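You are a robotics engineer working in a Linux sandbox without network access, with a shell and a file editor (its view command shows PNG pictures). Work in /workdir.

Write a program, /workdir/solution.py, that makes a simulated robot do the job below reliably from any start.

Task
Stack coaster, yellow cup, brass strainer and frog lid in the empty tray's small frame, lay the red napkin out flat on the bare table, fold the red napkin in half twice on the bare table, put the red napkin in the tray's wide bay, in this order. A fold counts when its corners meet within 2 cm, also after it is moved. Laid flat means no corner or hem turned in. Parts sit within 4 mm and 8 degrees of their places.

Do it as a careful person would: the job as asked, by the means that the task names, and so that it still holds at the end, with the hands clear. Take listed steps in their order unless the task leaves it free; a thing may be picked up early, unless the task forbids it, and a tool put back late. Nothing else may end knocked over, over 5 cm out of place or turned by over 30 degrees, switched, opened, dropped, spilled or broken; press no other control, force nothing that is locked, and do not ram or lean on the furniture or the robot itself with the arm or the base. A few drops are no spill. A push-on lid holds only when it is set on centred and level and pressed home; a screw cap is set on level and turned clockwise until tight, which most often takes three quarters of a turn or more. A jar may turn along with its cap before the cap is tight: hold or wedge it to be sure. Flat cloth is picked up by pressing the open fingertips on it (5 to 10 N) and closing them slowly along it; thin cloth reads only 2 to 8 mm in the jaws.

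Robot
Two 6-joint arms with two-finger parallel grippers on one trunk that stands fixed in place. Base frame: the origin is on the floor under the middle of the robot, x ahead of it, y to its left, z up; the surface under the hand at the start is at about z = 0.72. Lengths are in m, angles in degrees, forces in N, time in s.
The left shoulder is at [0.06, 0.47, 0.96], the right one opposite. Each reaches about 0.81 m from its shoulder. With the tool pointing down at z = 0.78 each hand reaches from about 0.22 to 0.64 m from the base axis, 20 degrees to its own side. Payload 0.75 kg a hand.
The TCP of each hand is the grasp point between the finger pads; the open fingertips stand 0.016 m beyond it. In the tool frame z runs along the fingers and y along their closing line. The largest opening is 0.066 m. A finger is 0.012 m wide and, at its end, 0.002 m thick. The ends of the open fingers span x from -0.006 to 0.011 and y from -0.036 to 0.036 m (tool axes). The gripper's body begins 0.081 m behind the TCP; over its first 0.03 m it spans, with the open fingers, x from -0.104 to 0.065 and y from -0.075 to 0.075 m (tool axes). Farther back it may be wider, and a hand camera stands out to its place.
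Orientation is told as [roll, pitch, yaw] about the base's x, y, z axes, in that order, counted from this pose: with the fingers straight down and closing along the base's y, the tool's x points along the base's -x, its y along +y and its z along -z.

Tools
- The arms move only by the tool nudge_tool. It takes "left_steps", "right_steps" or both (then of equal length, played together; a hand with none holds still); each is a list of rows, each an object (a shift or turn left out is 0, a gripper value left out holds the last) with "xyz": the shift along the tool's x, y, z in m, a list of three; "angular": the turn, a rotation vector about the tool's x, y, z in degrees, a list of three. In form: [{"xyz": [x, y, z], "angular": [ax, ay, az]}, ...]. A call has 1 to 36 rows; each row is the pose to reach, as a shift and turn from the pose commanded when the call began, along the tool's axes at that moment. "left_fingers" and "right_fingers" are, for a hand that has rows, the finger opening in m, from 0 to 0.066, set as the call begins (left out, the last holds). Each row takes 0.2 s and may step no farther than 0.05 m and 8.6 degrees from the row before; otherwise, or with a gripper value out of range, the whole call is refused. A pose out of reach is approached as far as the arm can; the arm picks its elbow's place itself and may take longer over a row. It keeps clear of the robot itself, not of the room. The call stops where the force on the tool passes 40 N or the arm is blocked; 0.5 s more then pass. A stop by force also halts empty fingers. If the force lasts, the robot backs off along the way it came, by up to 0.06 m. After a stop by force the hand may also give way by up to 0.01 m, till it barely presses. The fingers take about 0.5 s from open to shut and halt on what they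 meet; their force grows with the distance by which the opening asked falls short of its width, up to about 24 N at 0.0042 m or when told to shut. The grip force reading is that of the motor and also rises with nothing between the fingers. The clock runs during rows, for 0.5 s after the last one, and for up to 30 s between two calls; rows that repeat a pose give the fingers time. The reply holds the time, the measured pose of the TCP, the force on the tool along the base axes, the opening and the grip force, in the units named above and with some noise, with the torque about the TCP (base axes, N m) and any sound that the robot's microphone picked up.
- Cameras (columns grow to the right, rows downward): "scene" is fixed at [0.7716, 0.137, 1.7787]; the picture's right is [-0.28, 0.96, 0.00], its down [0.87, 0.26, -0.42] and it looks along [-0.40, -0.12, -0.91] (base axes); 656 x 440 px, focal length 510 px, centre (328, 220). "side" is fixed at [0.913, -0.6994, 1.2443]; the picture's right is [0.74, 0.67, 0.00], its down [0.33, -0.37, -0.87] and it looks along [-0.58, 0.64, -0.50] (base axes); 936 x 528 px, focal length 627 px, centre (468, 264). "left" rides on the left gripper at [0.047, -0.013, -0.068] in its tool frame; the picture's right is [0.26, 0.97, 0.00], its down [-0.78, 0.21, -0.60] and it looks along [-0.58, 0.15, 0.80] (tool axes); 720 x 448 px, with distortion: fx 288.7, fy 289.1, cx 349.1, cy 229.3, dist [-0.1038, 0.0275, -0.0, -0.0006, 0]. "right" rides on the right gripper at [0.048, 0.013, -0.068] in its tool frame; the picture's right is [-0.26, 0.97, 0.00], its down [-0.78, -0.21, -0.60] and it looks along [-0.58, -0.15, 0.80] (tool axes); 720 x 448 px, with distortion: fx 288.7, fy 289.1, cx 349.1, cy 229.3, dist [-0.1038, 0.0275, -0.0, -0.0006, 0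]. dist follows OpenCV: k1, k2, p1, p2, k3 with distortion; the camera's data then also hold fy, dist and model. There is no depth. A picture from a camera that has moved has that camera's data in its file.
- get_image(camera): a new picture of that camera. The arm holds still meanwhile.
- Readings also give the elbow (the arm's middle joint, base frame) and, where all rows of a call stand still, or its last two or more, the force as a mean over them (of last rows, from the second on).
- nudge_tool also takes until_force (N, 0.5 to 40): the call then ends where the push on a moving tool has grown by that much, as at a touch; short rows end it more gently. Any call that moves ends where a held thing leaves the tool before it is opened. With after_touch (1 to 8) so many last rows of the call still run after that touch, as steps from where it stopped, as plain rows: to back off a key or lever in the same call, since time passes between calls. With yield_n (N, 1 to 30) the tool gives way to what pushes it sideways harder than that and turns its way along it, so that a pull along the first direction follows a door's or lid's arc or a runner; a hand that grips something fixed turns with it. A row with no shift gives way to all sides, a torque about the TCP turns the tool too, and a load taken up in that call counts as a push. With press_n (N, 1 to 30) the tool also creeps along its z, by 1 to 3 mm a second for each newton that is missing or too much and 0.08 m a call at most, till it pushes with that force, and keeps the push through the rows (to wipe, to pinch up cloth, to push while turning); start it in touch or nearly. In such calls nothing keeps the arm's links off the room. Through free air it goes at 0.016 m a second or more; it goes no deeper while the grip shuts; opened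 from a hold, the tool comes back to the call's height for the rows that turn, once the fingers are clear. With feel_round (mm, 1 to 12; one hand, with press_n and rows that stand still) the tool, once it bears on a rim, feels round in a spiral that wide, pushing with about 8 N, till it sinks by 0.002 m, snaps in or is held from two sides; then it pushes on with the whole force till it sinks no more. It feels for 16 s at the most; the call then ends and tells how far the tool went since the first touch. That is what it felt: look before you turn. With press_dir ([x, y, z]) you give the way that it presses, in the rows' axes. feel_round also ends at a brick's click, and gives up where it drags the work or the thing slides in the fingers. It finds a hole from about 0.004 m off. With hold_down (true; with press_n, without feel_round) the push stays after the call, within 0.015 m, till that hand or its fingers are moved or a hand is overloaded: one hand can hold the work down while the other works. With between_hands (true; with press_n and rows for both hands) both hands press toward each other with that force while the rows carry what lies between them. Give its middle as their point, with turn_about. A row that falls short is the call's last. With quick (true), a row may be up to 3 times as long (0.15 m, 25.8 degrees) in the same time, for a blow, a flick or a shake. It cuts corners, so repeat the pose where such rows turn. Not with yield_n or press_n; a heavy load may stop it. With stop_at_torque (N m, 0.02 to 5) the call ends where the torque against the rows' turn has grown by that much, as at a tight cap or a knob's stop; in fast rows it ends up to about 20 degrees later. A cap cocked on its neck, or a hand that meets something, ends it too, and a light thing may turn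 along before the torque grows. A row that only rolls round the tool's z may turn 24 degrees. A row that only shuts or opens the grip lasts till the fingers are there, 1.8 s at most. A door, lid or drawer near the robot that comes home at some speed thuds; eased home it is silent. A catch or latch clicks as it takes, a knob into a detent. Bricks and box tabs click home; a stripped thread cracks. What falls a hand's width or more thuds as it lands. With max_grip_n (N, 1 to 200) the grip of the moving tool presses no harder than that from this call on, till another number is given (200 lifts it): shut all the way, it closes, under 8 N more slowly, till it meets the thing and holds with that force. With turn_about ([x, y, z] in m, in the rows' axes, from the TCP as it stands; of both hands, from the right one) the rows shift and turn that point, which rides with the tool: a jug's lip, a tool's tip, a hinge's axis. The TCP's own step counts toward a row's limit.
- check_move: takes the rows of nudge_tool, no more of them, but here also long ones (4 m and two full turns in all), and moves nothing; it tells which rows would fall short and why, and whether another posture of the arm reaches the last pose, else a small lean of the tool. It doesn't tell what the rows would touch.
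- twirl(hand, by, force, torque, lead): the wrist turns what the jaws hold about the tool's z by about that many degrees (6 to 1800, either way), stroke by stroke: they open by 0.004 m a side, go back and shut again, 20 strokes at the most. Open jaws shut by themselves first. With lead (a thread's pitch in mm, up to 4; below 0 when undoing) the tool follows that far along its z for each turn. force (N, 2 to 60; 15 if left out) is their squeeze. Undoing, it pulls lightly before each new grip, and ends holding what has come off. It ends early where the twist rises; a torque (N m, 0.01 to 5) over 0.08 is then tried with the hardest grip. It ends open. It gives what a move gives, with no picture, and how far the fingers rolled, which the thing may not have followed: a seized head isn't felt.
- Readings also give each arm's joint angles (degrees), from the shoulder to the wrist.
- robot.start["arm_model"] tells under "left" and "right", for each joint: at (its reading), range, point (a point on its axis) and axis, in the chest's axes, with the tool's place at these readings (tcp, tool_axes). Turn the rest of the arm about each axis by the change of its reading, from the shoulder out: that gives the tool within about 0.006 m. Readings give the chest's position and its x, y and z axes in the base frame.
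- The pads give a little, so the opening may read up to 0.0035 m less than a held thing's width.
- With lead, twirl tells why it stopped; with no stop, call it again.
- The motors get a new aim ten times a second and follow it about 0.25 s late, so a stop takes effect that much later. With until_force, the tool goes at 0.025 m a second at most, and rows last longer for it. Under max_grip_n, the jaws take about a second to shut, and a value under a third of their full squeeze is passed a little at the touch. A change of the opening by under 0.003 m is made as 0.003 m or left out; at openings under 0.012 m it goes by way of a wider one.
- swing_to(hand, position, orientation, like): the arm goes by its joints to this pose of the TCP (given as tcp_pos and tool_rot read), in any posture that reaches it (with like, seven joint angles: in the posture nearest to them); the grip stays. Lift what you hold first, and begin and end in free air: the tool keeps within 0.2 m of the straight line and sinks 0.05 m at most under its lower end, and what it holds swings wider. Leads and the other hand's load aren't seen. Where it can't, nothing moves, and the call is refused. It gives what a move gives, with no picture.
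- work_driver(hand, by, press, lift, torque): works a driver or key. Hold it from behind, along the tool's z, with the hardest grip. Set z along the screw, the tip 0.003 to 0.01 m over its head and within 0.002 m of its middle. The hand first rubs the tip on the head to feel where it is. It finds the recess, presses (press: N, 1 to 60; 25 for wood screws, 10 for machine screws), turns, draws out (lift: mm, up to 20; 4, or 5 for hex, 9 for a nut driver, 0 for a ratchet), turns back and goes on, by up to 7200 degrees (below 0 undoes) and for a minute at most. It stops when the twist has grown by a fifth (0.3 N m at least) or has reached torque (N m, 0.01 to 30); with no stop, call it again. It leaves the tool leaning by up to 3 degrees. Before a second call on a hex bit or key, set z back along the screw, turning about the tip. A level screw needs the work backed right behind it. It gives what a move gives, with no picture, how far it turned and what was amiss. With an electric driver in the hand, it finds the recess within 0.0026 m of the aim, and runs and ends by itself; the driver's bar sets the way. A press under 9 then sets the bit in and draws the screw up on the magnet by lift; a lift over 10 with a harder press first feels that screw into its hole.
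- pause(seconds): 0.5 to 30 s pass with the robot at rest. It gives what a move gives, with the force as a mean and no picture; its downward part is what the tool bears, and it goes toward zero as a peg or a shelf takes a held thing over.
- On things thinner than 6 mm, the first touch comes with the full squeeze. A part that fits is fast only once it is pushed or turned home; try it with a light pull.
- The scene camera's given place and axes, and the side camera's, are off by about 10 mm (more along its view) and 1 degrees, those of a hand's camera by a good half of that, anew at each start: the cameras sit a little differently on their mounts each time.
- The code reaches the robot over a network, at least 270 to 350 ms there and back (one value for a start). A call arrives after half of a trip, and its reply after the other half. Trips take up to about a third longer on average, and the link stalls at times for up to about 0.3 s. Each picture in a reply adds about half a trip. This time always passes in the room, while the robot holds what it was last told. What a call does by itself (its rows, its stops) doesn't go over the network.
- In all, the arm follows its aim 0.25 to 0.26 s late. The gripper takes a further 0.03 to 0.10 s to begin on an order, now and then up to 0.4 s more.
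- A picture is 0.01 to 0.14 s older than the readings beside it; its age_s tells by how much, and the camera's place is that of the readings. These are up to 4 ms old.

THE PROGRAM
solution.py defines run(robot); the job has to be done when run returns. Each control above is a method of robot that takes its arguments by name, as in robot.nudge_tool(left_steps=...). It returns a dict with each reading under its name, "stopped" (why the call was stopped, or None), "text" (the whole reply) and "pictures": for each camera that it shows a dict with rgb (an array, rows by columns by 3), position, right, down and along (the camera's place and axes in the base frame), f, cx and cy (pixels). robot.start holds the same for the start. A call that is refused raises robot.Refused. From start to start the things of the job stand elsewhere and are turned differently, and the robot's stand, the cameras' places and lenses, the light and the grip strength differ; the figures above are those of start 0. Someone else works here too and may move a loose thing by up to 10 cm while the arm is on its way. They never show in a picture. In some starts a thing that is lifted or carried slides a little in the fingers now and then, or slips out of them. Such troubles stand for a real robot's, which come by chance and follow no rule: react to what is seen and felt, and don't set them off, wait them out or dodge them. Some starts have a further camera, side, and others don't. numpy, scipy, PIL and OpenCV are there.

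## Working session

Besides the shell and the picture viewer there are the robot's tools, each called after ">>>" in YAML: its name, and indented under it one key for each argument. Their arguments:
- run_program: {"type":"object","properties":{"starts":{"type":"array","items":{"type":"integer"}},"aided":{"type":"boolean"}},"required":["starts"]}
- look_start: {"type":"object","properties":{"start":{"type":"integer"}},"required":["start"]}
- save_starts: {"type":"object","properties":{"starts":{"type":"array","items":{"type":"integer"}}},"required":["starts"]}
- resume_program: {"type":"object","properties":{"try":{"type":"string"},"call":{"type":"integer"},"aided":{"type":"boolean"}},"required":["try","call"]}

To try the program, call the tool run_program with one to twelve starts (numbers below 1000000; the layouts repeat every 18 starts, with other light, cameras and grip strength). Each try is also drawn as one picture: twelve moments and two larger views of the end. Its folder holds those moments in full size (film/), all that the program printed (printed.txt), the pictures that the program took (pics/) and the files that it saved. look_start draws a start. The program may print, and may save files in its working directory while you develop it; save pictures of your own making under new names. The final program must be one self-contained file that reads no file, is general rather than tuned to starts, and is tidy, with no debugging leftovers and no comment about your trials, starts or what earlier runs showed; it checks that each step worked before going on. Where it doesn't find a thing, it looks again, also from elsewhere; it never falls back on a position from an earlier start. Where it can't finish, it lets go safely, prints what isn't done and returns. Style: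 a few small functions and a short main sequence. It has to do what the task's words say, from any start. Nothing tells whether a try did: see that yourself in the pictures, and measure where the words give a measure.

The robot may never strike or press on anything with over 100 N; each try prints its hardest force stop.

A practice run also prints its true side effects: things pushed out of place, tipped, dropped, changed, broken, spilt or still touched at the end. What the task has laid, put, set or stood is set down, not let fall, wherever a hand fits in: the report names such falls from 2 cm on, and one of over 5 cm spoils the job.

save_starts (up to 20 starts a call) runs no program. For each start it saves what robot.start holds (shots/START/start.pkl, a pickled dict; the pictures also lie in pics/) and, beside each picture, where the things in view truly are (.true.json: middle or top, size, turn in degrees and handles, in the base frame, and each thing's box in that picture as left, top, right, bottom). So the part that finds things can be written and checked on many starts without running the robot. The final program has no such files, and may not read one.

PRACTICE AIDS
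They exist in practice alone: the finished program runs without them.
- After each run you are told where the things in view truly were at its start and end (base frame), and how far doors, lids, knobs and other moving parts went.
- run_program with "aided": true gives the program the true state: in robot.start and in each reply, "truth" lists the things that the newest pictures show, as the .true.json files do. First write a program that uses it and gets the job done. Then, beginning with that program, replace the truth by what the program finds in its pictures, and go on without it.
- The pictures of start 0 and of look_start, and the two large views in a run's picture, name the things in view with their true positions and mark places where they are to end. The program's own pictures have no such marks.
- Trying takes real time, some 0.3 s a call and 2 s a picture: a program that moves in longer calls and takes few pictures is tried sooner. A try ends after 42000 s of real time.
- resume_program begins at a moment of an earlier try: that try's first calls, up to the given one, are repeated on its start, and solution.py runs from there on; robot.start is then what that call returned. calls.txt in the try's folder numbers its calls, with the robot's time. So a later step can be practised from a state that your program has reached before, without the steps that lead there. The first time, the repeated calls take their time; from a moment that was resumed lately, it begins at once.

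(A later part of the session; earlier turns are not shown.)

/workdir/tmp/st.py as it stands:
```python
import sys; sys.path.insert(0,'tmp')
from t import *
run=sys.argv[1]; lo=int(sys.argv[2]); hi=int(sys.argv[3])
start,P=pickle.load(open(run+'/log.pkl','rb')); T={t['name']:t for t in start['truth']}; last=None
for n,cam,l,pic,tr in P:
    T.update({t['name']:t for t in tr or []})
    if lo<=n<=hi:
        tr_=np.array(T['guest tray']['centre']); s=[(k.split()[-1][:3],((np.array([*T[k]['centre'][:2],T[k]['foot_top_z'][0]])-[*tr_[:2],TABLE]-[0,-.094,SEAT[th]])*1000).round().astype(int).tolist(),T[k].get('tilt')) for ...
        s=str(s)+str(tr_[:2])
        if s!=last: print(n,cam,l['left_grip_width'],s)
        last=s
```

```bash
cd /workdir && cat src/f_cloth.py src/g_lay.py
```

```text
# ---------------------------------------------------------------- seeing and gripping the napkin

SIDE = 0.268                 # length of a hem as it lies
HOLD = 0.121                 # half the distance between two hands that hold a hem by its corners


class Outline:
    """The napkin's outline in a square area of a picture, taken to lie at a height over the table."""

    def __init__(self, view, middle, half, height=0.003):
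        cell = max(0.0007, half / 280)
        points = grid(middle[:2] - half, middle[:2] + half, cell, height)
        tints, seen = view.from_above(points)
        red = ndimage.binary_opening(seen & (tints[..., 0] - tints[..., 1] > .4))
        rims = cv2.findContours(red.astype(np.uint8), cv2.RETR_EXTERNAL, cv2.CHAIN_APPROX_NONE)[0]
        rim = max(rims, key=cv2.contourArea, default=np.zeros((1, 1, 2), np.int32))
        column, row = rim[:, 0].T
        run = np.r_[0, np.cumsum(norm(np.diff(points[row, column], axis=0)))]
        even = np.searchsorted(run, np.arange(0, run[-1] + 1e-6, 0.001)).clip(0, len(run) - 1)
        self.rim = points[row, column][even]
        self.real = ndimage.binary_erosion(seen, iterations=4)[row, column][even]
        self.area = cv2.contourArea(rim) * cell ** 2
        self.middle = points[cv2.fillPoly(np.zeros(red.shape, np.uint8), [rim], 1) > 0].mean(0)

    def tips(self, span=22, widest=125):
        """Its corners, each a point and the heading into the cloth, as judged over span mm of rim."""
        back, ahead = (unit(np.roll(self.rim, step, 0) - self.rim) for step in (span, -span))
        sharp = np.where(np.cross(ahead, back)[:, 2] > 0, dot(back, ahead), -1)
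        peaks = (sharp == ndimage.maximum_filter1d(sharp, 2 * span, mode="wrap")) & (sharp > np.cos(np.radians(widest)))
        found = []
        for index in np.flatnonzero(peaks & ndimage.minimum_filter1d(self.real, span, mode="wrap")):
            near, inward = np.take(self.rim, index + np.arange(-6, 7), 0, mode="wrap"), back[index] + ahead[index]
            found.append((near[np.argmin(near @ inward)], heading(inward)))
        return found

    def tip_near(self, point, within, **options):
        """The corner that is nearest to a point, or None."""
        near = [tip for tip in self.tips(**options) if norm((tip[0] - point)[:2]) < within]
        return min(near, key=lambda tip: norm((tip[0] - point)[:2]), default=None)

    def corners(self):
        """Its outermost points near left, near right, far right and far left."""
        yaw = wrap(cv2.minAreaRect(self.rim[:, :2].astype(np.float32))[2], 90)
        return np.array([self.rim[np.argmax(self.rim @ toward(yaw + 135 + 90 * k))] for k in range(4)])


def overview(rig, height=0.003):
    """The napkin's outline in the scene picture."""
    return Outline(look_over(rig), np.array([rig.room.edge + .2, TRAY.place[1] - .3]), 0.5, height)


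def pinch_pose(tip, inward, bite, yaw, lean):
    """The fingertips on the table either side of a corner, reaching in from its tip as far as the bite."""
    pose = hand_pose([0, 0, 0], yaw, lean)
    end = apply(pose, np.outer(np.linspace(-.006, .011, 18), [1, 0, 0]))
    low = end[:, 2].min()
    return shifted(pose, at_height(tip + toward(inward) * (bite - max(end[end[:, 2] < low + .003] @ toward(inward))), -low))


def stance(rig, arm, tip, inward, width=0.05, bite=0.023, lean=10, outward=False):
    """What the easiest pinch of a corner costs, and its pose as a function of the corner's place."""
    options = [(2 * abs(turn_) + abs(tilt - lean), inward + 180 * outward + turn_, tilt)
               for turn_ in range(-30, 31, 5) for tilt in range(-20, 51, 5)]
    poses = np.array([pinch_pose(tip, inward, bite, yaw, tilt) for _, yaw, tilt in options])
    over = rig.room.arm_strain(arm, poses, width)[1].max(1)
    brink = poses[:, 0, 3] - np.abs(poses[:, 0, 1]) * width / 2 < rig.room.edge
    costs = np.array([cost for cost, *_ in options]) + 3000 * np.maximum(over + .003, 0) + NO_WAY * (brink | (over > .005))
    return costs.min(), lambda place: pinch_pose(place, inward, bite, *options[costs.argmin()][1:])


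def has_cloth(*arms):
    return all(.0006 < arm.width < .012 for arm in arms)


def close_ups(rig, corners, width):
    """Looks at a corner with each hand, and returns where they truly are; None if one is not there."""
    rig.travel({arm: aimed(at_height(tip, 0), yaw, -5, .08) for arm, (tip, yaw) in corners.items()}, over=.1, grip=width)
    found = {arm: Outline(rig.look(arm), tip, .07).tip_near(tip, .03) for arm, (tip, _) in corners.items()}
    return found if all(found.values()) else None


def sweep(rig, goals, width):
    """Sets the open fingertips on the table and shuts them on the cloth between them."""
    rig.steer(lifted(goals, .03), give=(0.003, 10, 10, 5), grip=width, max_grip_n=200)
    rig.lower(goals, hover=.014, within=.002)
    for arm in goals:
        rig.press(arm, 6, 3)
        arm.floor = np.clip(arm.tip[2] - goals[arm][2, 3] + .001, -.005, .002)
        for force in (6, 4, 3):
            if arm.width > .012:
                rig.press(arm, force, 2, grip=0)
    return has_cloth(*goals)


def pinch_corners(rig, corners):
    """Takes a corner of a single layer in each hand."""
    found = close_ups(rig, {arm: (tip, heading(stance(rig, arm, tip, inward)[1](tip)[:3, 1]) - 90)
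                            for arm, (tip, inward) in corners.items()}, 0.05)
    if found is None:
        return False
    plans = {arm: stance(rig, arm, found[arm][0], corners[arm][1]) for arm in found}
    return all(cost < NO_WAY for cost, _ in plans.values()) and sweep(
        rig, {arm: pose(found[arm][0]) for arm, (_, pose) in plans.items()}, 0.05)


def let_go(rig, arms, width=0.045):
    rig.stay(arms, grip=width)
    rig.steer(lifted(now(arms), .05), give=FREE, speed=0.08)


def hem(rig, middle, yaw, ahead, height, lean=10, half=HOLD):
    """Both hands holding a hem across a heading, ahead of a point and at a height."""
    return {arm: hand_pose(at_height(middle + toward(yaw) * ahead + toward(yaw + 90) * half * sign, height + arm.floor),
                           yaw - 45 * sign, lean) for arm, sign in zip(rig.arms, (1, -1))}


# ---------------------------------------------------------------- laying the napkin out

def lane(room, x, half):
    """The lowest and highest y along which a thing of this half width can be drawn over bare table toward x."""
    free = [y for y in np.arange(DISH.place[1], TRAY.place[1], .005)
            if room.bare([at_height([x + ahead, y], 0) for ahead in np.arange(0, SIDE, .02)], 0.005)]
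    if len(free) * .005 < SIDE:
        raise Trouble("there is no room on the table for the napkin")
    half = min(half, (free[-1] - free[0]) / 2)
    return free[0] + half, free[-1] - half


def lay_site(room):
    """Where the middle of the flat napkin's near hem is to lie."""
    x = max(room.edge + .03, .29)
    return at_height([x, np.clip(0, *lane(room, x, SIDE / 2 + .05))], 0)


def take_wad(rig, arm, wad, yaw):
    """Pinches a wad of the heaped napkin lightly, at about this heading."""
    options = [(abs(turn_) + lean, hand_pose(wad, yaw + turn_, lean)) for turn_ in range(-70, 71, 10) for lean in range(0, 41, 5)]
    over = rig.room.arm_strain(arm, np.array([pose for _, pose in options]), .06)[1].max(1)
    goal = options[np.argmin([cost for cost, _ in options] + 1e4 * np.maximum(over + .008, 0))][1]
    rig.travel({arm: shifted(goal, UP * .07)}, grip=.06, max_grip_n=12)
    if rig.room.top_near(wad, 0) > TABLE and not still_there(DISH, rig.look(arm)):
        return False
    rig.lower({arm: goal}, hover=.035, within=.002)
    rig.press(arm, 6, 3)
    rig.press(arm, 6, 1, grip=0)
    return arm.width > .002


def draw_out(rig, site):
    """Draws the napkin low out of the dish and away from the robot, so that two corners trail flat behind."""
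    arm, yaw = rig.right, DISH.yaw + 90
    if take_wad(rig, arm, at_height(overview(rig, .02).middle + toward(yaw - 10) * .043, .008), yaw):
        far = min(site[0] + .17, .52)
        reach = arm.shoulder[1] + np.sqrt(.69 ** 2 - (far - arm.shoulder[0]) ** 2)
        y = min(TRAY.place[1] - .225, reach, max(DISH.place[1] + .31, site[0] - .31))
        start, bend, end = arm.tip, at_height([site[0] + .075, y], .065), at_height([far, y], .05)
        turned_by = heading(arm.pose[:3, 1]) - 90 - yaw
        way = [(at_height(start, .07), yaw), (at_height(.6 * start + .4 * bend, .08), 95), (bend - [0, .04, 0], 88),
               (bend + [.025, -.01, 0], 70), (end, 50), (at_height(end, .015), 50)]
        rig.steer(*[{arm: hand_pose(tip, heading_ + turned_by, 10)} for tip, heading_ in way], speed=0.1, free=False)
    let_go(rig, [arm])


def flat_corners(outline):
    """The napkin's corners if it lies flat, with each of them sharp; else None."""
    corners = outline.corners()
    sides, diagonals = (norm(corners - np.roll(corners, step, 0)) for step in (1, 2))
    sharp = all(outline.tip_near(corner, .008, span=16, widest=115) for corner in corners)
    return corners if sharp and sides.min() > .24 and diagonals.min() > .355 and outline.area > .064 else None


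def right_corner(rig, outline):
    """The corner for the right hand: on the bare table, in its reach and farthest to the near right. Or None."""
    tips = [tip for tip in outline.tips(widest=110) if rig.room.bare([tip[0]], .012) and stance(rig, rig.right, *tip)[0] < NO_WAY]
    return max(tips, key=lambda tip: tip[0] @ toward(-98), default=None)


def take_in_turn(rig, outline, corner):
    """Pinches the right corner, pulls the near hem straight by it, and pinches the corner at the hem's other end."""
    left, right = rig.arms
    other = outline.rim[np.argmax(outline.rim @ toward(heading(corner[0] - outline.middle) - 85))]
    if not pinch_corners(rig, {right: corner}):
        return False
    way = min(heading(right.tip - other), -55)
    goal = at_height(other + toward(way) * max(norm(right.tip - other), .25), .025)
    goal[2] += rig.room.top_near(goal, .05) - TABLE
    rig.steer(lifted(now([right]), goal[2] - right.tip[2]), {right: hand_pose(goal, way + 135, 10)}, speed=0.08)
    corner = Outline(rig.look(), other, .12).tip_near(other, .06)
    return bool(corner) and pinch_corners(rig, {left: (corner[0], heading(right.tip - corner[0]) + 45)}) and has_cloth(right)


def spread(rig, site):
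    """Lifts the napkin by the two held corners and lays it down from its far hem to the site."""
    far = min(.345, .675 - site[0])
    rig.steer(lifted(now(rig.arms), .04), speed=0.08)
    rig.steer(hem(rig, site, 0, .08, .15), hem(rig, site, 0, .2, .31, 35), hem(rig, site, 0, far, .30, 55),
              give=(0.003, 15, 20, 15), free=False)
    rig.steer(*[hem(rig, site, 0, *station) for station in ((far - .005, .245, 55), (.205, .21, 35), (.125, .16, 20),
                                                            (.055, .08), (.012, .025))],
              give=(0.002, 15, 20, 15), speed=0.1, free=False)
    rig.steer(hem(rig, site, 0, .002, .006), speed=0.06, free=False)


def trails_flat(rig, site):
    """Whether the napkin lies stretched out beyond the hands, with both far corners sharp."""
    outline = Outline(rig.look(), site + [SIDE / 2, 0, 0], .22)
    far = [outline.tip_near(site + [.25, side * SIDE / 2, 0], .05, span=16, widest=115) for side in (1, -1)]
    return all(far) and norm(far[0][0] - far[1][0]) > .25 and all(
        norm(tip - arm.tip) > .236 for (tip, _), arm in zip(far, rig.arms))


def lay_out(rig):
    """Lays the napkin out flat and returns its corners."""
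    for attempt in range(5):
        outline = overview(rig)
        if flat_corners(outline) is not None:
            return flat_corners(outline)
        corner = norm((outline.middle - DISH.place)[:2]) > .08 and right_corner(rig, outline)
        if not corner:
            draw_out(rig, lay_site(rig.room))
            continue
        site = lay_site(rig.room)
        for _ in range(3 * take_in_turn(rig, outline, corner)):
            spread(rig, site)
            if not has_cloth(*rig.arms) or trails_flat(rig, site):
                break
        let_go(rig, rig.arms)
    raise Trouble("the napkin does not lie flat")
```

```bash
cd /workdir && cat src/h_fold.py dev/x21.py dev/log2.py dev/st.py build.sh
```

```text
# ---------------------------------------------------------------- folding the napkin
# For each fold the hands pinch both ends of the middle line and lift the napkin by it. Then they draw it
# toward the robot and down, so that the two hanging halves come to lie on each other.
P = {}

RIDGE = (0.001, 20, 6, 3)    # how readily hands yield that hold such a line
# Stations of the two draws: distance from the end, height, and tilt of the hands.
FIRST_DRAW = [(.21, .15, 10), (.21, .125, 10), (.16, .095, 10), (.11, .08, 15), (.055, .055, 25), (0, .02, 35)]
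SECOND_DRAW = [(.24, .145, 25), (.24, .135, 25), (.16, .112, 25), (.1, .088, 25), (.05, .057, 25), (0, .02, 25)]


def rims_at(rig, corners, yaws):
    """The napkin's rim at each corner, as the hand on that side sees it from above."""
    rims = [None] * 4
    for pair in ((0, 1), (3, 2)):
        rig.travel({arm: aimed(at_height(corners[k], 0), yaw, 0, .09) for arm, k, yaw in zip(rig.arms, pair, yaws)},
                   over=.07, grip=.06)
        for arm, k in zip(rig.arms, pair):
            outline = Outline(rig.look(arm), .6 * corners[k] + .4 * corners.mean(0), .14)
            rims[k] = outline.rim[outline.real]
    return rims


def side_middle(corners, rims, a, b, bias=0.0):
    """The point of the rim halfway from corner a to corner b, or None if the rim is not there."""
    along = unit((corners[b] - corners[a]) * [1, 1, 0])
    out = np.cross(along, UP) * np.sign(np.cross(along, UP) @ (corners[a] - corners.mean(0)))
    near = [rims[k][norm((rims[k] - corners[k])[:, :2]) < .045] for k in (a, b)]
    if not all(map(len, near)):
        return None
    ends = [rim[np.argmax(rim @ (way * along + .3 * out))] for rim, way in zip(near, (-1, 1))]
    middle = np.mean(ends, 0) + along * bias
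    rim = np.vstack([rims[a], rims[b]]) - middle
    rim = rim[(np.abs(rim @ along) < .03) & (np.abs(rim @ out) < .035)]
    DBG('ends', a, b, ends, middle, along, out, rim)
    return at_height(middle + out * np.median(rim @ out), .002) if len(rim) > 30 else None


def edge_pose(point, yaw, lean):
    """A hand with the lowest part of its fingertips on a point."""
    return hand_pose(point, yaw, lean) @ frame(position=[-.0025 - .0085 * np.clip(lean / 8, -1, 1), 0, 0])


def line_grips(rig, points, yaws, width, like):
    """Both hands' poses on two points: in reach, clear of each other and leaning about as they would like."""
    leans = np.arange(-50, 51, 5)
    picks = np.indices((len(leans), len(leans))).reshape(2, -1)
    poses = {arm: np.array([edge_pose(point, yaw, lean) for lean in leans])[pick]
             for arm, point, yaw, pick in zip(rig.arms, points, yaws, picks)}
    strain = rig.room.strain(poses, {arm: width for arm in rig.arms}).max(1)
    best = np.argmin(((leans[picks].T - like) ** 2).sum(1) / 1e6 + strain)
    DBG('grips', leans[picks[:, best]], strain[best], points)
    return {arm: poses[arm][best] for arm in poses}


def bear_down(rig, shifts, force, grip=None):
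    """Presses the hands on the table while their commands shift along it."""
    down = -unit(sum(arm.pose[2, :3] for arm in shifts))
    rig.send({arm: [{"xyz": (shift * [1, 1, 0] @ arm.pose[:3, :3] * share).tolist()} for share in (.5, 1, 1)]
              for arm, shift in shifts.items()}, grip, {"press_n": force, "press_dir": down.tolist()})


def land(rig, arm, goal, force):
    """Presses the open fingertips on the cloth, again and again until they are centred on the goal."""
    aim, inward = goal, unit((arm.shoulder - goal[:3, 3]) * [1, 1, 0])
    for attempt in range(4):
        rig.move(lifted({arm: aim}, .03))
        rig.move({arm: aim}, speed=0.04, free=False)
        bear_down(rig, {arm: inward * force * P.get('k', .0007)}, force)
        miss = (arm.tip - goal[:3, 3]) * [1, 1, 0]
        if abs(miss @ goal[:3, 1]) < .0012 and norm(miss) < .003:
            break
        aim = shifted(aim, -miss)


def pinch_line(rig, goals, width, force):
    """Shuts both hands on the cloth at once, so that one ridge rises between them."""
    rig.travel(lifted(goals, .04), over=.06, give=RIDGE, grip=width, max_grip_n=200)
    DBG('before', goals, width)
    for arm in sorted(goals, key=lambda arm: goals[arm][0, 3]):
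        land(rig, arm, goals[arm], force)
    DBG('stage', goals, width)
    for narrower in np.arange(width - .008, .015, -.0079):
        bear_down(rig, {arm: (goals[arm][:3, 3] - arm.tip) * P.get('gain', .8) for arm in goals}, force, narrower)
        DBG('stage', goals, width)
    rig.stay(rig.arms, grip=0)
    return has_cloth(*goals)


def carried(held, place, yaw, tilt):
    """The hands that hold a line, moved so that it lies at a place across a heading, and tilted toward that."""
    left, right = (pose[:3, 3] for pose in held.values())
    motion = level(place, yaw) @ np.linalg.inv(level(at_height((left + right) / 2, 0), heading(left - right) - 90))
    return {arm: nudged(motion @ pose, np.r_[0, 0, 0, -toward(yaw + 90) * np.radians(tilt)]) for arm, pose in held.items()}


def draw_stations(held, end, way):
    return [carried(held, end + [ahead, 0, height], 0, tilt) for ahead, height, tilt in way]


def easiest_end(rig, held, way, ends):
    """Of these ends of a draw, each with a cost, the one for which the hands have to turn aside least."""
    def cost(option):
        stations = fill(draw_stations(held, option[1], way), 0.04, 12)
        eased, strain = rig.ease(stations, RIDGE)
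        twist = max(norm(gap(planned[arm], poses[arm])[1][::2]) for planned, poses in zip(stations, eased) for arm in held)
        return option[0] + 15 * strain + .2 * twist

    return min(ends, key=cost)[1]


def draw_down(rig, way, ends, pull=0.0):
    """Lifts the pinched line, pulls it taut, and draws the napkin down toward the robot. False if it is lost."""
    line = rig.left.tip - rig.right.tip
    held = {arm: shifted(arm.pose, unit(line) * pull * side) for arm, side in zip(rig.arms, (1, -1))}
    (ahead, height, tilt), yaw, end = way[0], wrap(heading(line) - 90), easiest_end(rig, held, way, ends)
    first, last = at_height(rig.right.tip + line / 2, height), end + [ahead, 0, height]
    rig.steer(lifted(held, .03), give=RIDGE, speed=0.08)
    rig.steer(lifted(held, height - .005), give=RIDGE, speed=0.08)
    rig.steer(*[carried(held, first + (last - first) * share ** 2, yaw * (1 - share), tilt * share)
                for share in (.25, .5, .75, 1)], give=RIDGE, speed=0.1)
    DBG('over', end)
    rig.steer(*draw_stations(held, end, way[1:]), give=RIDGE, speed=0.06)
    DBG('down', end)
    kept = has_cloth(*rig.arms)
    rig.stay(rig.arms, grip=.025)
    rig.steer({arm: shifted(arm.pose, [-.012, 0, .03]) for arm in rig.arms}, speed=0.05)
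    rig.steer(lifted(now(rig.arms), .05), give=FREE)
    return kept


def ends_near(room, x, y, half):
    """Points where a draw of this half width can end, each with its distance from the best place."""
    x = max(room.edge + .016, x)
    low, high = lane(room, x, half)
    return [(abs(aside - y) + ahead, at_height([x + ahead, aside], 0))
            for aside in np.linspace(max(low, -.1), max(min(high, .07), low), 13) for ahead in (0, .02)]


def fold_once(rig, corners):
    """Folds the flat napkin in half, to one side of the robot's middle."""
    yaw = heading(corners[0] - corners[1] + corners[3] - corners[2]) - 90
    rims = rims_at(rig, corners, (yaw - 90, yaw + 90))
    left, right = side_middle(corners, rims, 0, 3, P.get('bl', -.003)), side_middle(corners, rims, 1, 2, P.get('br', -.003))
    if left is None or right is None:
        return False
    line = heading(left - right)
    goals = line_grips(rig, [left - toward(line) * .012, right + toward(line) * .012], (line - 180, line), .04, (15, 15))
    if not pinch_line(rig, goals, .04, 8):
        return let_go(rig, rig.arms)
    ends = [(cost + 5 * max(0, .03 - abs(end[1])), end) for cost, end in ends_near(rig.room, .33, P.get('y1', .045), SIDE / 2 + .012)]
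    return draw_down(rig, FIRST_DRAW, ends, P.get('pull1', .007))


def iron(rig, arm, goal):
    """Presses the first crease flat between the places where the fingers are to pinch it."""
    rig.travel(lifted({arm: goal}, .04), over=.06, give=RIDGE, grip=P['iron'][0])
    for width in P['iron']:
        rig.move(lifted({arm: goal}, .025), grip=width)
        rig.move({arm: goal}, speed=0.04, free=False)
        rig.press(arm, 10, 3)
        rig.move(lifted({arm: goal}, .025))
    rig.move(lifted({arm: goal}, .04))


def fold_again(rig, corners):
    """Folds the strip in half. The hand on whose side it lies takes the far hems, well inside so that both come along."""
    yaw, side = heading(corners[0] - corners[1]) - 90, P.get('side') or (1 if corners[:, 1].mean() > 0 else -1)
    rims = rims_at(rig, corners, (yaw, yaw))
    crease, hems = side_middle(corners, rims, 1, 0, P.get('bn', 0)), side_middle(corners, rims, 2, 3, P.get('bf', 0))
    if crease is None or hems is None:
        return False
    line = heading(hems - crease)
    points = [hems - toward(line) * P.get('in', .035), crease + toward(line) * P.get('nin', .008)][::side]
    goals = line_grips(rig, points, (line, line), .064, (-15, 20)[::side])
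    if P.get('iron'):
        iron(rig, rig.arms[side > 0], goals[rig.arms[side > 0]])
    if not pinch_line(rig, goals, .056, 10):
        return let_go(rig, rig.arms)
    return draw_down(rig, P.get('way2', SECOND_DRAW), ends_near(rig.room, P.get('x2', .32), .05 * side, SIDE / 4 + .02)) and side


# ---------------------------------------------------------------- stowing the napkin

def open_corner(rig, guess, outward):
    """The folded napkin's open corner, as far out as its outermost tip and midway between its layers. Or None."""
    rig.travel({rig.left: aimed(at_height(guess, 0), outward, -5, .09)}, over=.1, grip=OPEN)
    outline = Outline(rig.look(rig.left), guess, .08, .004)
    if not outline.tip_near(guess, .04, span=40):
        return None
    rim = outline.rim[outline.real]
    far = max(rim @ toward(outward))
    rim = rim[rim @ toward(outward) > far - .04]
    meet = sum(way * max(rim @ way) for way in (toward(outward + 45), toward(outward - 45)))
    return at_height(meet + toward(outward) * (far - meet @ toward(outward)), 0)


def gather(rig, guess, outward):
    """Takes all four corners in the left hand, which brings them into line."""
    arm, corner = rig.left, open_corner(rig, guess, outward)
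    return corner is not None and sweep(
        rig, {arm: stance(rig, arm, corner, outward + 180, OPEN, P.get('bite', .028), 0, True)[1](corner)}, OPEN)


def lift_packet(rig, outward):
    """Lifts the folded napkin by its gathered corners."""
    grip = rig.left.pose
    rig.steer(*[{rig.left: shifted(grip, UP * rise - toward(outward) * back)}
                for rise, back in ((.04, 0), (.13, .03), (.22, .07))], free=False)
    return has_cloth(rig.left)


def lay_packet(rig, corner, yaw):
    """Draws the hanging napkin down along a heading, so that its open corner comes to lie at this point."""
    arm = rig.left

    def hand(back, height, lean):
        return {arm: hand_pose(corner - toward(yaw) * back + UP * height, yaw, lean)}

    rig.steer(hand(.21, .22, 0), free=False)
    rig.steer(hand(.2, .17, 0), hand(.16, .145, 15), hand(.095, .115, 15), hand(.033, .055, 25), speed=0.1, free=False)
    rig.steer(hand(0, .012, 25), speed=0.05)
    held = has_cloth(arm)
    let_go(rig, [arm], .04)
    return held


def square_up(rig, guess, outward):
    """Brings the folded napkin's corners together on the table."""
    arm = rig.left
    if not gather(rig, guess, outward):
        return let_go(rig, [arm])
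    grip, ahead = arm.pose, toward(outward)
    if P.get('mode') == 'hang':
        return lift_packet(rig, outward) and lay_packet(rig, at_height(grip[:3, 3], 0), outward)
    rig.steer(*[{arm: shifted(grip, UP * rise + ahead * far)} for rise, far in ((.015, 0), (.015, .03), (.006, .035))], speed=0.05)
    let_go(rig, [arm], .04)
    return True


def stow(rig, guess, outward):
    """Lays the folded napkin in the tray's wide bay."""
    corner, yaw = apply(TRAY.pose, [.066, -.022, .007]), TRAY.yaw - 45
    if not (gather(rig, guess, outward) and lift_packet(rig, outward)):
        return let_go(rig, [rig.left])
    rig.steer(lifted(now([rig.left]), .09), {rig.left: hand_pose(corner - toward(yaw) * .12 + UP * .31, yaw, 15)}, free=False)
    return lay_packet(rig, corner, yaw)


def DBG(*a):
    pass
def variant(robot):
    r=np.random.default_rng(int(robot.start['pictures']['scene']['rgb'].sum())); side=int(r.choice([1,-1])); b=int(r.integers(2)); return dict(y1=.045*side,mode=str(r.choice(['drag','hang'])),bite=float(r.choice([.021,.026])),bf=-.004*b,bn=.002*b,**{'in':float(r.choice([.02,.026]))})
def run(robot):
    P.update(popq() if robot.start['t']>1 else variant(robot)); STOP=P.get('stop'); log('RES P',P)
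    R,rig,tag,X=begin(robot,P.get('force')); HAS.update(rig=rig,o1=X.get('o1'))
    def sv(t): X['o1']=HAS['o1']; save(rig,t,**X); return t
    def seen():
        o=overview(rig); top(rig.look(),o.middle); return o.corners()
    try:
        if tag is None:
            survey(rig)
            for p in PARTS: stack(rig,p)
            park(rig); rig.look(); log('RES final',[trel(p)[:2] for p in PARTS]); tag=sv('stacked')
        if tag=='stacked' and STOP!=tag:
            X['corners']=lay_out(rig); top(rig.look(),X['corners'].mean(0)); tag=sv('laid')
        if tag=='laid' and STOP!=tag:
            if not fold_once(rig,X['corners']): raise Trouble('f1')
            tag=sv('t1')
        if tag=='t1' and STOP!=tag:
            X['side']=fold_again(rig,seen())
            if not X['side']: raise Trouble('f2')
            tag=sv('t2')
        if tag=='t2' and STOP!=tag:
            side=X.get('side',1); square_up(rig,seen()[3 if side>0 else 2],45*side); tag=sv('sq')
        if tag=='sq' and STOP!=tag:
            side=X.get('side',1); stow(rig,seen()[3 if side>0 else 2],45*side); sv('stowed')
    except Trouble as e: log('RES Trouble',e); tc()
    except Exception: log('RES Error',traceback.format_exc()[-600:])
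    dump(R)
def h_draw(r,rig,site): c=tc(); log('RES heap',mm(c-site),tn())
wrapfn('draw_out',h_draw)
def rectof(o):
    (_,wh,a)=cv2.minAreaRect(o.rim[:,:2].astype(np.float32)); c=o.corners(); return mm(sorted(wh)),round(wrap(a,90)),round(o.area/wh[0]/wh[1],2),mm(norm(c-np.roll(c,1,0)))
def h_over(r,rig,h=None):
    c=tc(False); log('RES  overview',round(r.area,4),*rectof(r),tn())
wrapfn('overview',h_over)
def h_close(r,rig,corners,w):
    c=tc(False); log('RES  close',r and [(a.side[0],nearest(c,t[0]),mm(t[0]-c[nearest(c,t[0])]),round(t[1])) for a,t in r.items()])
wrapfn('close_ups',h_close)
def h_sweep(r,rig,goals,w):
    c=tc(); log('RES  sweep',r,[(a.side[0],a.width,show(g),mm(a.tip-g[:3,3]),[mm((p-a.tip)@a.pose[:3,:3]) for p in c if norm(p-a.tip)<.05]) for a,g in goals.items()])
wrapfn('sweep',h_sweep)
def h_spread(r,rig,site): c=tc(); log('RES  spread',sides(c),tn())
wrapfn('spread',h_spread)
def h_trail(r,rig,site):
    o=Outline(rig.look(), site + [SIDE / 2, 0, 0], .22); f=[o.tip_near(site + [.25, side * SIDE / 2, 0], .05, span=16, widest=115) for side in (1, -1)]
    log('RES  trails',r,all(f) and mm([norm(f[0][0]-f[1][0])]+[norm(t[0]-a.tip) for t,a in zip(f,rig.arms)]))
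wrapfn('trails_flat',h_trail)
def h_lay(r,rig): c=tc(False); c=c[[nearest(c,p) for p in r]]; log('RES laid',mm(norm(r-np.roll(r,1,0))),'true',mm(norm(c-np.roll(c,1,0))),mm(c[:,2]-TABLE),tn())
wrapfn('lay_out',h_lay)
TOPS=[]
def top(view,mid,h=.003,r=.16):
    x,y=np.meshgrid(np.arange(r,-r,-r/150),np.arange(r,-r,-r/150),indexing='ij'); pts=np.dstack([x+mid[0],y+mid[1],0*x+TABLE+h])
    im=sample(view.rgb,view.project(pts)).copy(); TOPS.append(im); cv2.imwrite(f'top{len(TOPS)}.png',im[...,::-1])
def order(rig):
    """corner order: near-left(B), far-left(T), near-right(B), far-right(T) of the flat napkin"""
    return HAS['o1']
def DBG(n,*a):
    rig=HAS['rig']
    if n=='ends':
        i,j,ends,middle,along,out,rim=a; c=tc(False); l=lambda p:mm([(p-middle)@along,(p-middle)@out])
        log('RES  ends',i,j,[l(e) for e in ends],sorted(l(p)+mm([p[2]-TABLE]) for p in c if abs((p-middle)@out)<.06),'rim',len(rim) and mm([np.median(rim@out)]),len(rim))
    if n=='before':
        goals,w=a; ax=unit(goals[rig.left][:3,1]*[1,1,0]); HAS['ax']=ax=ax*np.sign(ax[0]+ax[1]); c=HAS['c0']=tc(False); L,R_=rig.arms
        HAS['own']=own=(L,L,R_,R_) if abs(ax[0])>.7 else [max(rig.arms,key=lambda x:goals[x][0,3])]*4; log('RES  before',mm([(c[i]-goals[x][:3,3])@ax for i,x in zip(HAS['o1'],own)]))
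    if n=='stage' and P.get('st',0) and abs(HAS['ax'][0])<.7: stage(rig,a[0])
    if n=='grips': log('RES  grips',a[0],mm([a[1],norm(a[2][0]-a[2][1])]))
    if n=='down': HAS['end']=a[0]; log('RES  down',a[0][:2].round(3),mm([norm(rig.left.tip-rig.right.tip)]),[show(x.pose) for x in rig.arms])
_fo=fold_once
def fold_once(rig,corners):
    c=tc(False); o=HAS['o1']=[nearest(c,corners[k]) for k in (0,3,1,2)]; r=_fo(rig,corners); c=tc()
    log('RES F1',r,'T-B left',mm(c[o[1]]-c[o[0]]),'right',mm(c[o[3]]-c[o[2]]),'B',*[mm(c[i]-HAS.get('end',0)) for i in o[::2]]); return r
def stage(rig,goals,name=' stage'):
    c=tc(); ax=HAS['ax']; o=HAS['o1']
    log('RES',name,[round(a.width*1000,1) for a in rig.arms],'hand',mm([(a.tip-g[:3,3])@ax for a,g in goals.items()]),'z',mm([(a.tip-g[:3,3])[2] for a,g in goals.items()]),'moved',mm((c-HAS['c0'])[o]@ax),'now',mm([(c[i]-x.tip)@ax for i,x in zip(o,HAS['own'])]))
def h_pl(r,rig,goals,w,f): stage(rig,goals,'pinch')
wrapfn('pinch_line',h_pl)
def h_f2(r,rig,corners):
    c=tc(); q=((c[HAS['o1']]-at_height(c.mean(0),0))*[1,r or 1,1]@level([0,0,0],45)[:3,:3]).T
    log('RES F2',r,wide(c),'diag',mm(q[0]),'fan',mm(q[1]),'z',mm(q[2]),mm(c.mean(0)-HAS['end'])[:2])
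wrapfn('fold_again',h_f2)
def dg(c,o,yaw): return mm((c[HAS['o1']]-o)@level([0,0,0],yaw)[:3,:3])
def h_oc(r,rig,g,out): c=tc(False); log('RES  corner',r is not None and (mm(r-g)[:2],dg(c,r,out)))
wrapfn('open_corner',h_oc)
def h_lp(r,rig,corner,yaw): c=tc(); log('RES  packet',r,wide(c),dg(c,corner,yaw),tn())
wrapfn('lay_packet',h_lp)
def h_stow(r,rig,tip,out):
    park(rig); v=rig.look(); top(v,apply(TRAY.pose,[0,.02,0]),.01); c=tc(); t=SPY[0].T['red napkin']; g=(TRAY.place-tfoot(TRAY))*[1,1,0]; bay=apply(TRAY.pose,[0,.044,0])
    b=(np.array(t['corners'])+g-bay)[:,:2]; log('RES STOW',r,dfz(c,-45,np.sign(out)),'at',mm(c.mean(0)-bay)[:2],'box',mm(b.min(0)),mm(b.max(0)),tn())
wrapfn('stow',h_stow)

def dfz(c,out,side):
    q=((c[HAS['o1']]-at_height(c.mean(0),0))@level([0,0,0],out)[:3,:3]).T
    return f"3D {wide(c)} xy {wide(c*[1,1,0])} diag {mm(q[0])} fan {mm(q[1]*side)} z {mm(q[2])}"
def h_sq(r,rig,g,out): log('RES SQ',r,dfz(tc(),out,np.sign(out)))
wrapfn('square_up',h_sq)
# ---- states and cloth logging
def skey(r): return f"/workdir/states/{r['t']:.1f}_{r['left_joint angles'][0]:.0f}_{r['right_joint angles'][1]:.0f}.pkl"
def save(rig,tag,**extra):
    R=SPY[0]; rig.stay(rig.arms); M=(*rig.arms,rig.stand)
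    pickle.dump(dict(err=[a.error for a in M],poses=[th.pose for th in THINGS],boxes=rig.room.boxes,edge=rig.room.edge,woods=[a.wood for a in M],model=R.start['arm_model'],n=R.n,tag=tag,extra=extra,floor=[a.floor for a in rig.arms],play=[a.play for a in rig.arms],sent=[a.sent for a in rig.arms]),open(skey(R.last),'wb'))
    log('RES state',tag,R.n)
def begin(robot,force=None):
    R=Spy(robot); SPY.append(R)
    if R.start['t']<1: return R,Rig(R),None,{}
    import glob
    key=lambda f:np.array([float(x) for x in f.split('/')[-1][:-4].split('_')])
    fs=sorted(glob.glob('/workdir/states/*.pkl'),key=lambda f:np.abs(key(f)-key(skey(R.start))).sum())
    if force: fs=glob.glob(f'/workdir/states/{force}*.pkl')
    log('state file',fs[0],skey(R.start))
    S=pickle.load(open(fs[0],'rb')); R.start=dict(R.start); R.start['arm_model']=S['model']; rig=Rig(R); R.n=S['n']
    for a,e,w in zip((*rig.arms,rig.stand),S['err'],S['woods']): a.error,a.wood=e,w
    for th,p in zip(THINGS,S['poses']): th.put(p)
    for a,p,s in zip(rig.arms,S.get('play',[]),S.get('sent',[])):
        if not force: a.play,a.sent=p,s
    for a,f in zip(rig.arms,S.get('floor',[])): a.floor=f
    rig.room.boxes,rig.room.edge=S['boxes'],S['edge']
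    return R,rig,S['tag'],S['extra']
HAS={}
def tc(pic=True):
    """true corners in the model's frame"""
    R=SPY[0]
    if pic:
        if HAS.get('side',True):
            try: R.get_image(camera='side')
            except Exception: HAS['side']=False; R.n-=0
        if not HAS.get('side',True): R.get_image(camera='scene')
    if 'red napkin' not in R.T: return np.zeros((4,3))
    g=(TRAY.place-tfoot(TRAY))*[1,1,0]
    return np.array(R.T['red napkin']['own_corners'])+np.nan_to_num(g)
def tn(): t=SPY[0].T.get('red napkin',{}); return t.get('lies_open'),t.get('top_z')
def sloc(st,v): v=np.asarray(v); return mm([v@st.along,v@st.across,v[2]])
def nearest(c,p): return int(np.argmin(norm((c-p)[:,:2])))
def wide(c): return int(max(norm(a-b) for a in c for b in c)*1000)
#!/bin/sh
# usage: build.sh [dev main]; without argument: the final program
cd /workdir
if [ -n "$1" ]; then cat src/*.py dev/hooks.py "$@" > solution.py; else cat src/*.py > solution.py; fi
python3 -m py_compile solution.py && wc -l solution.py
```

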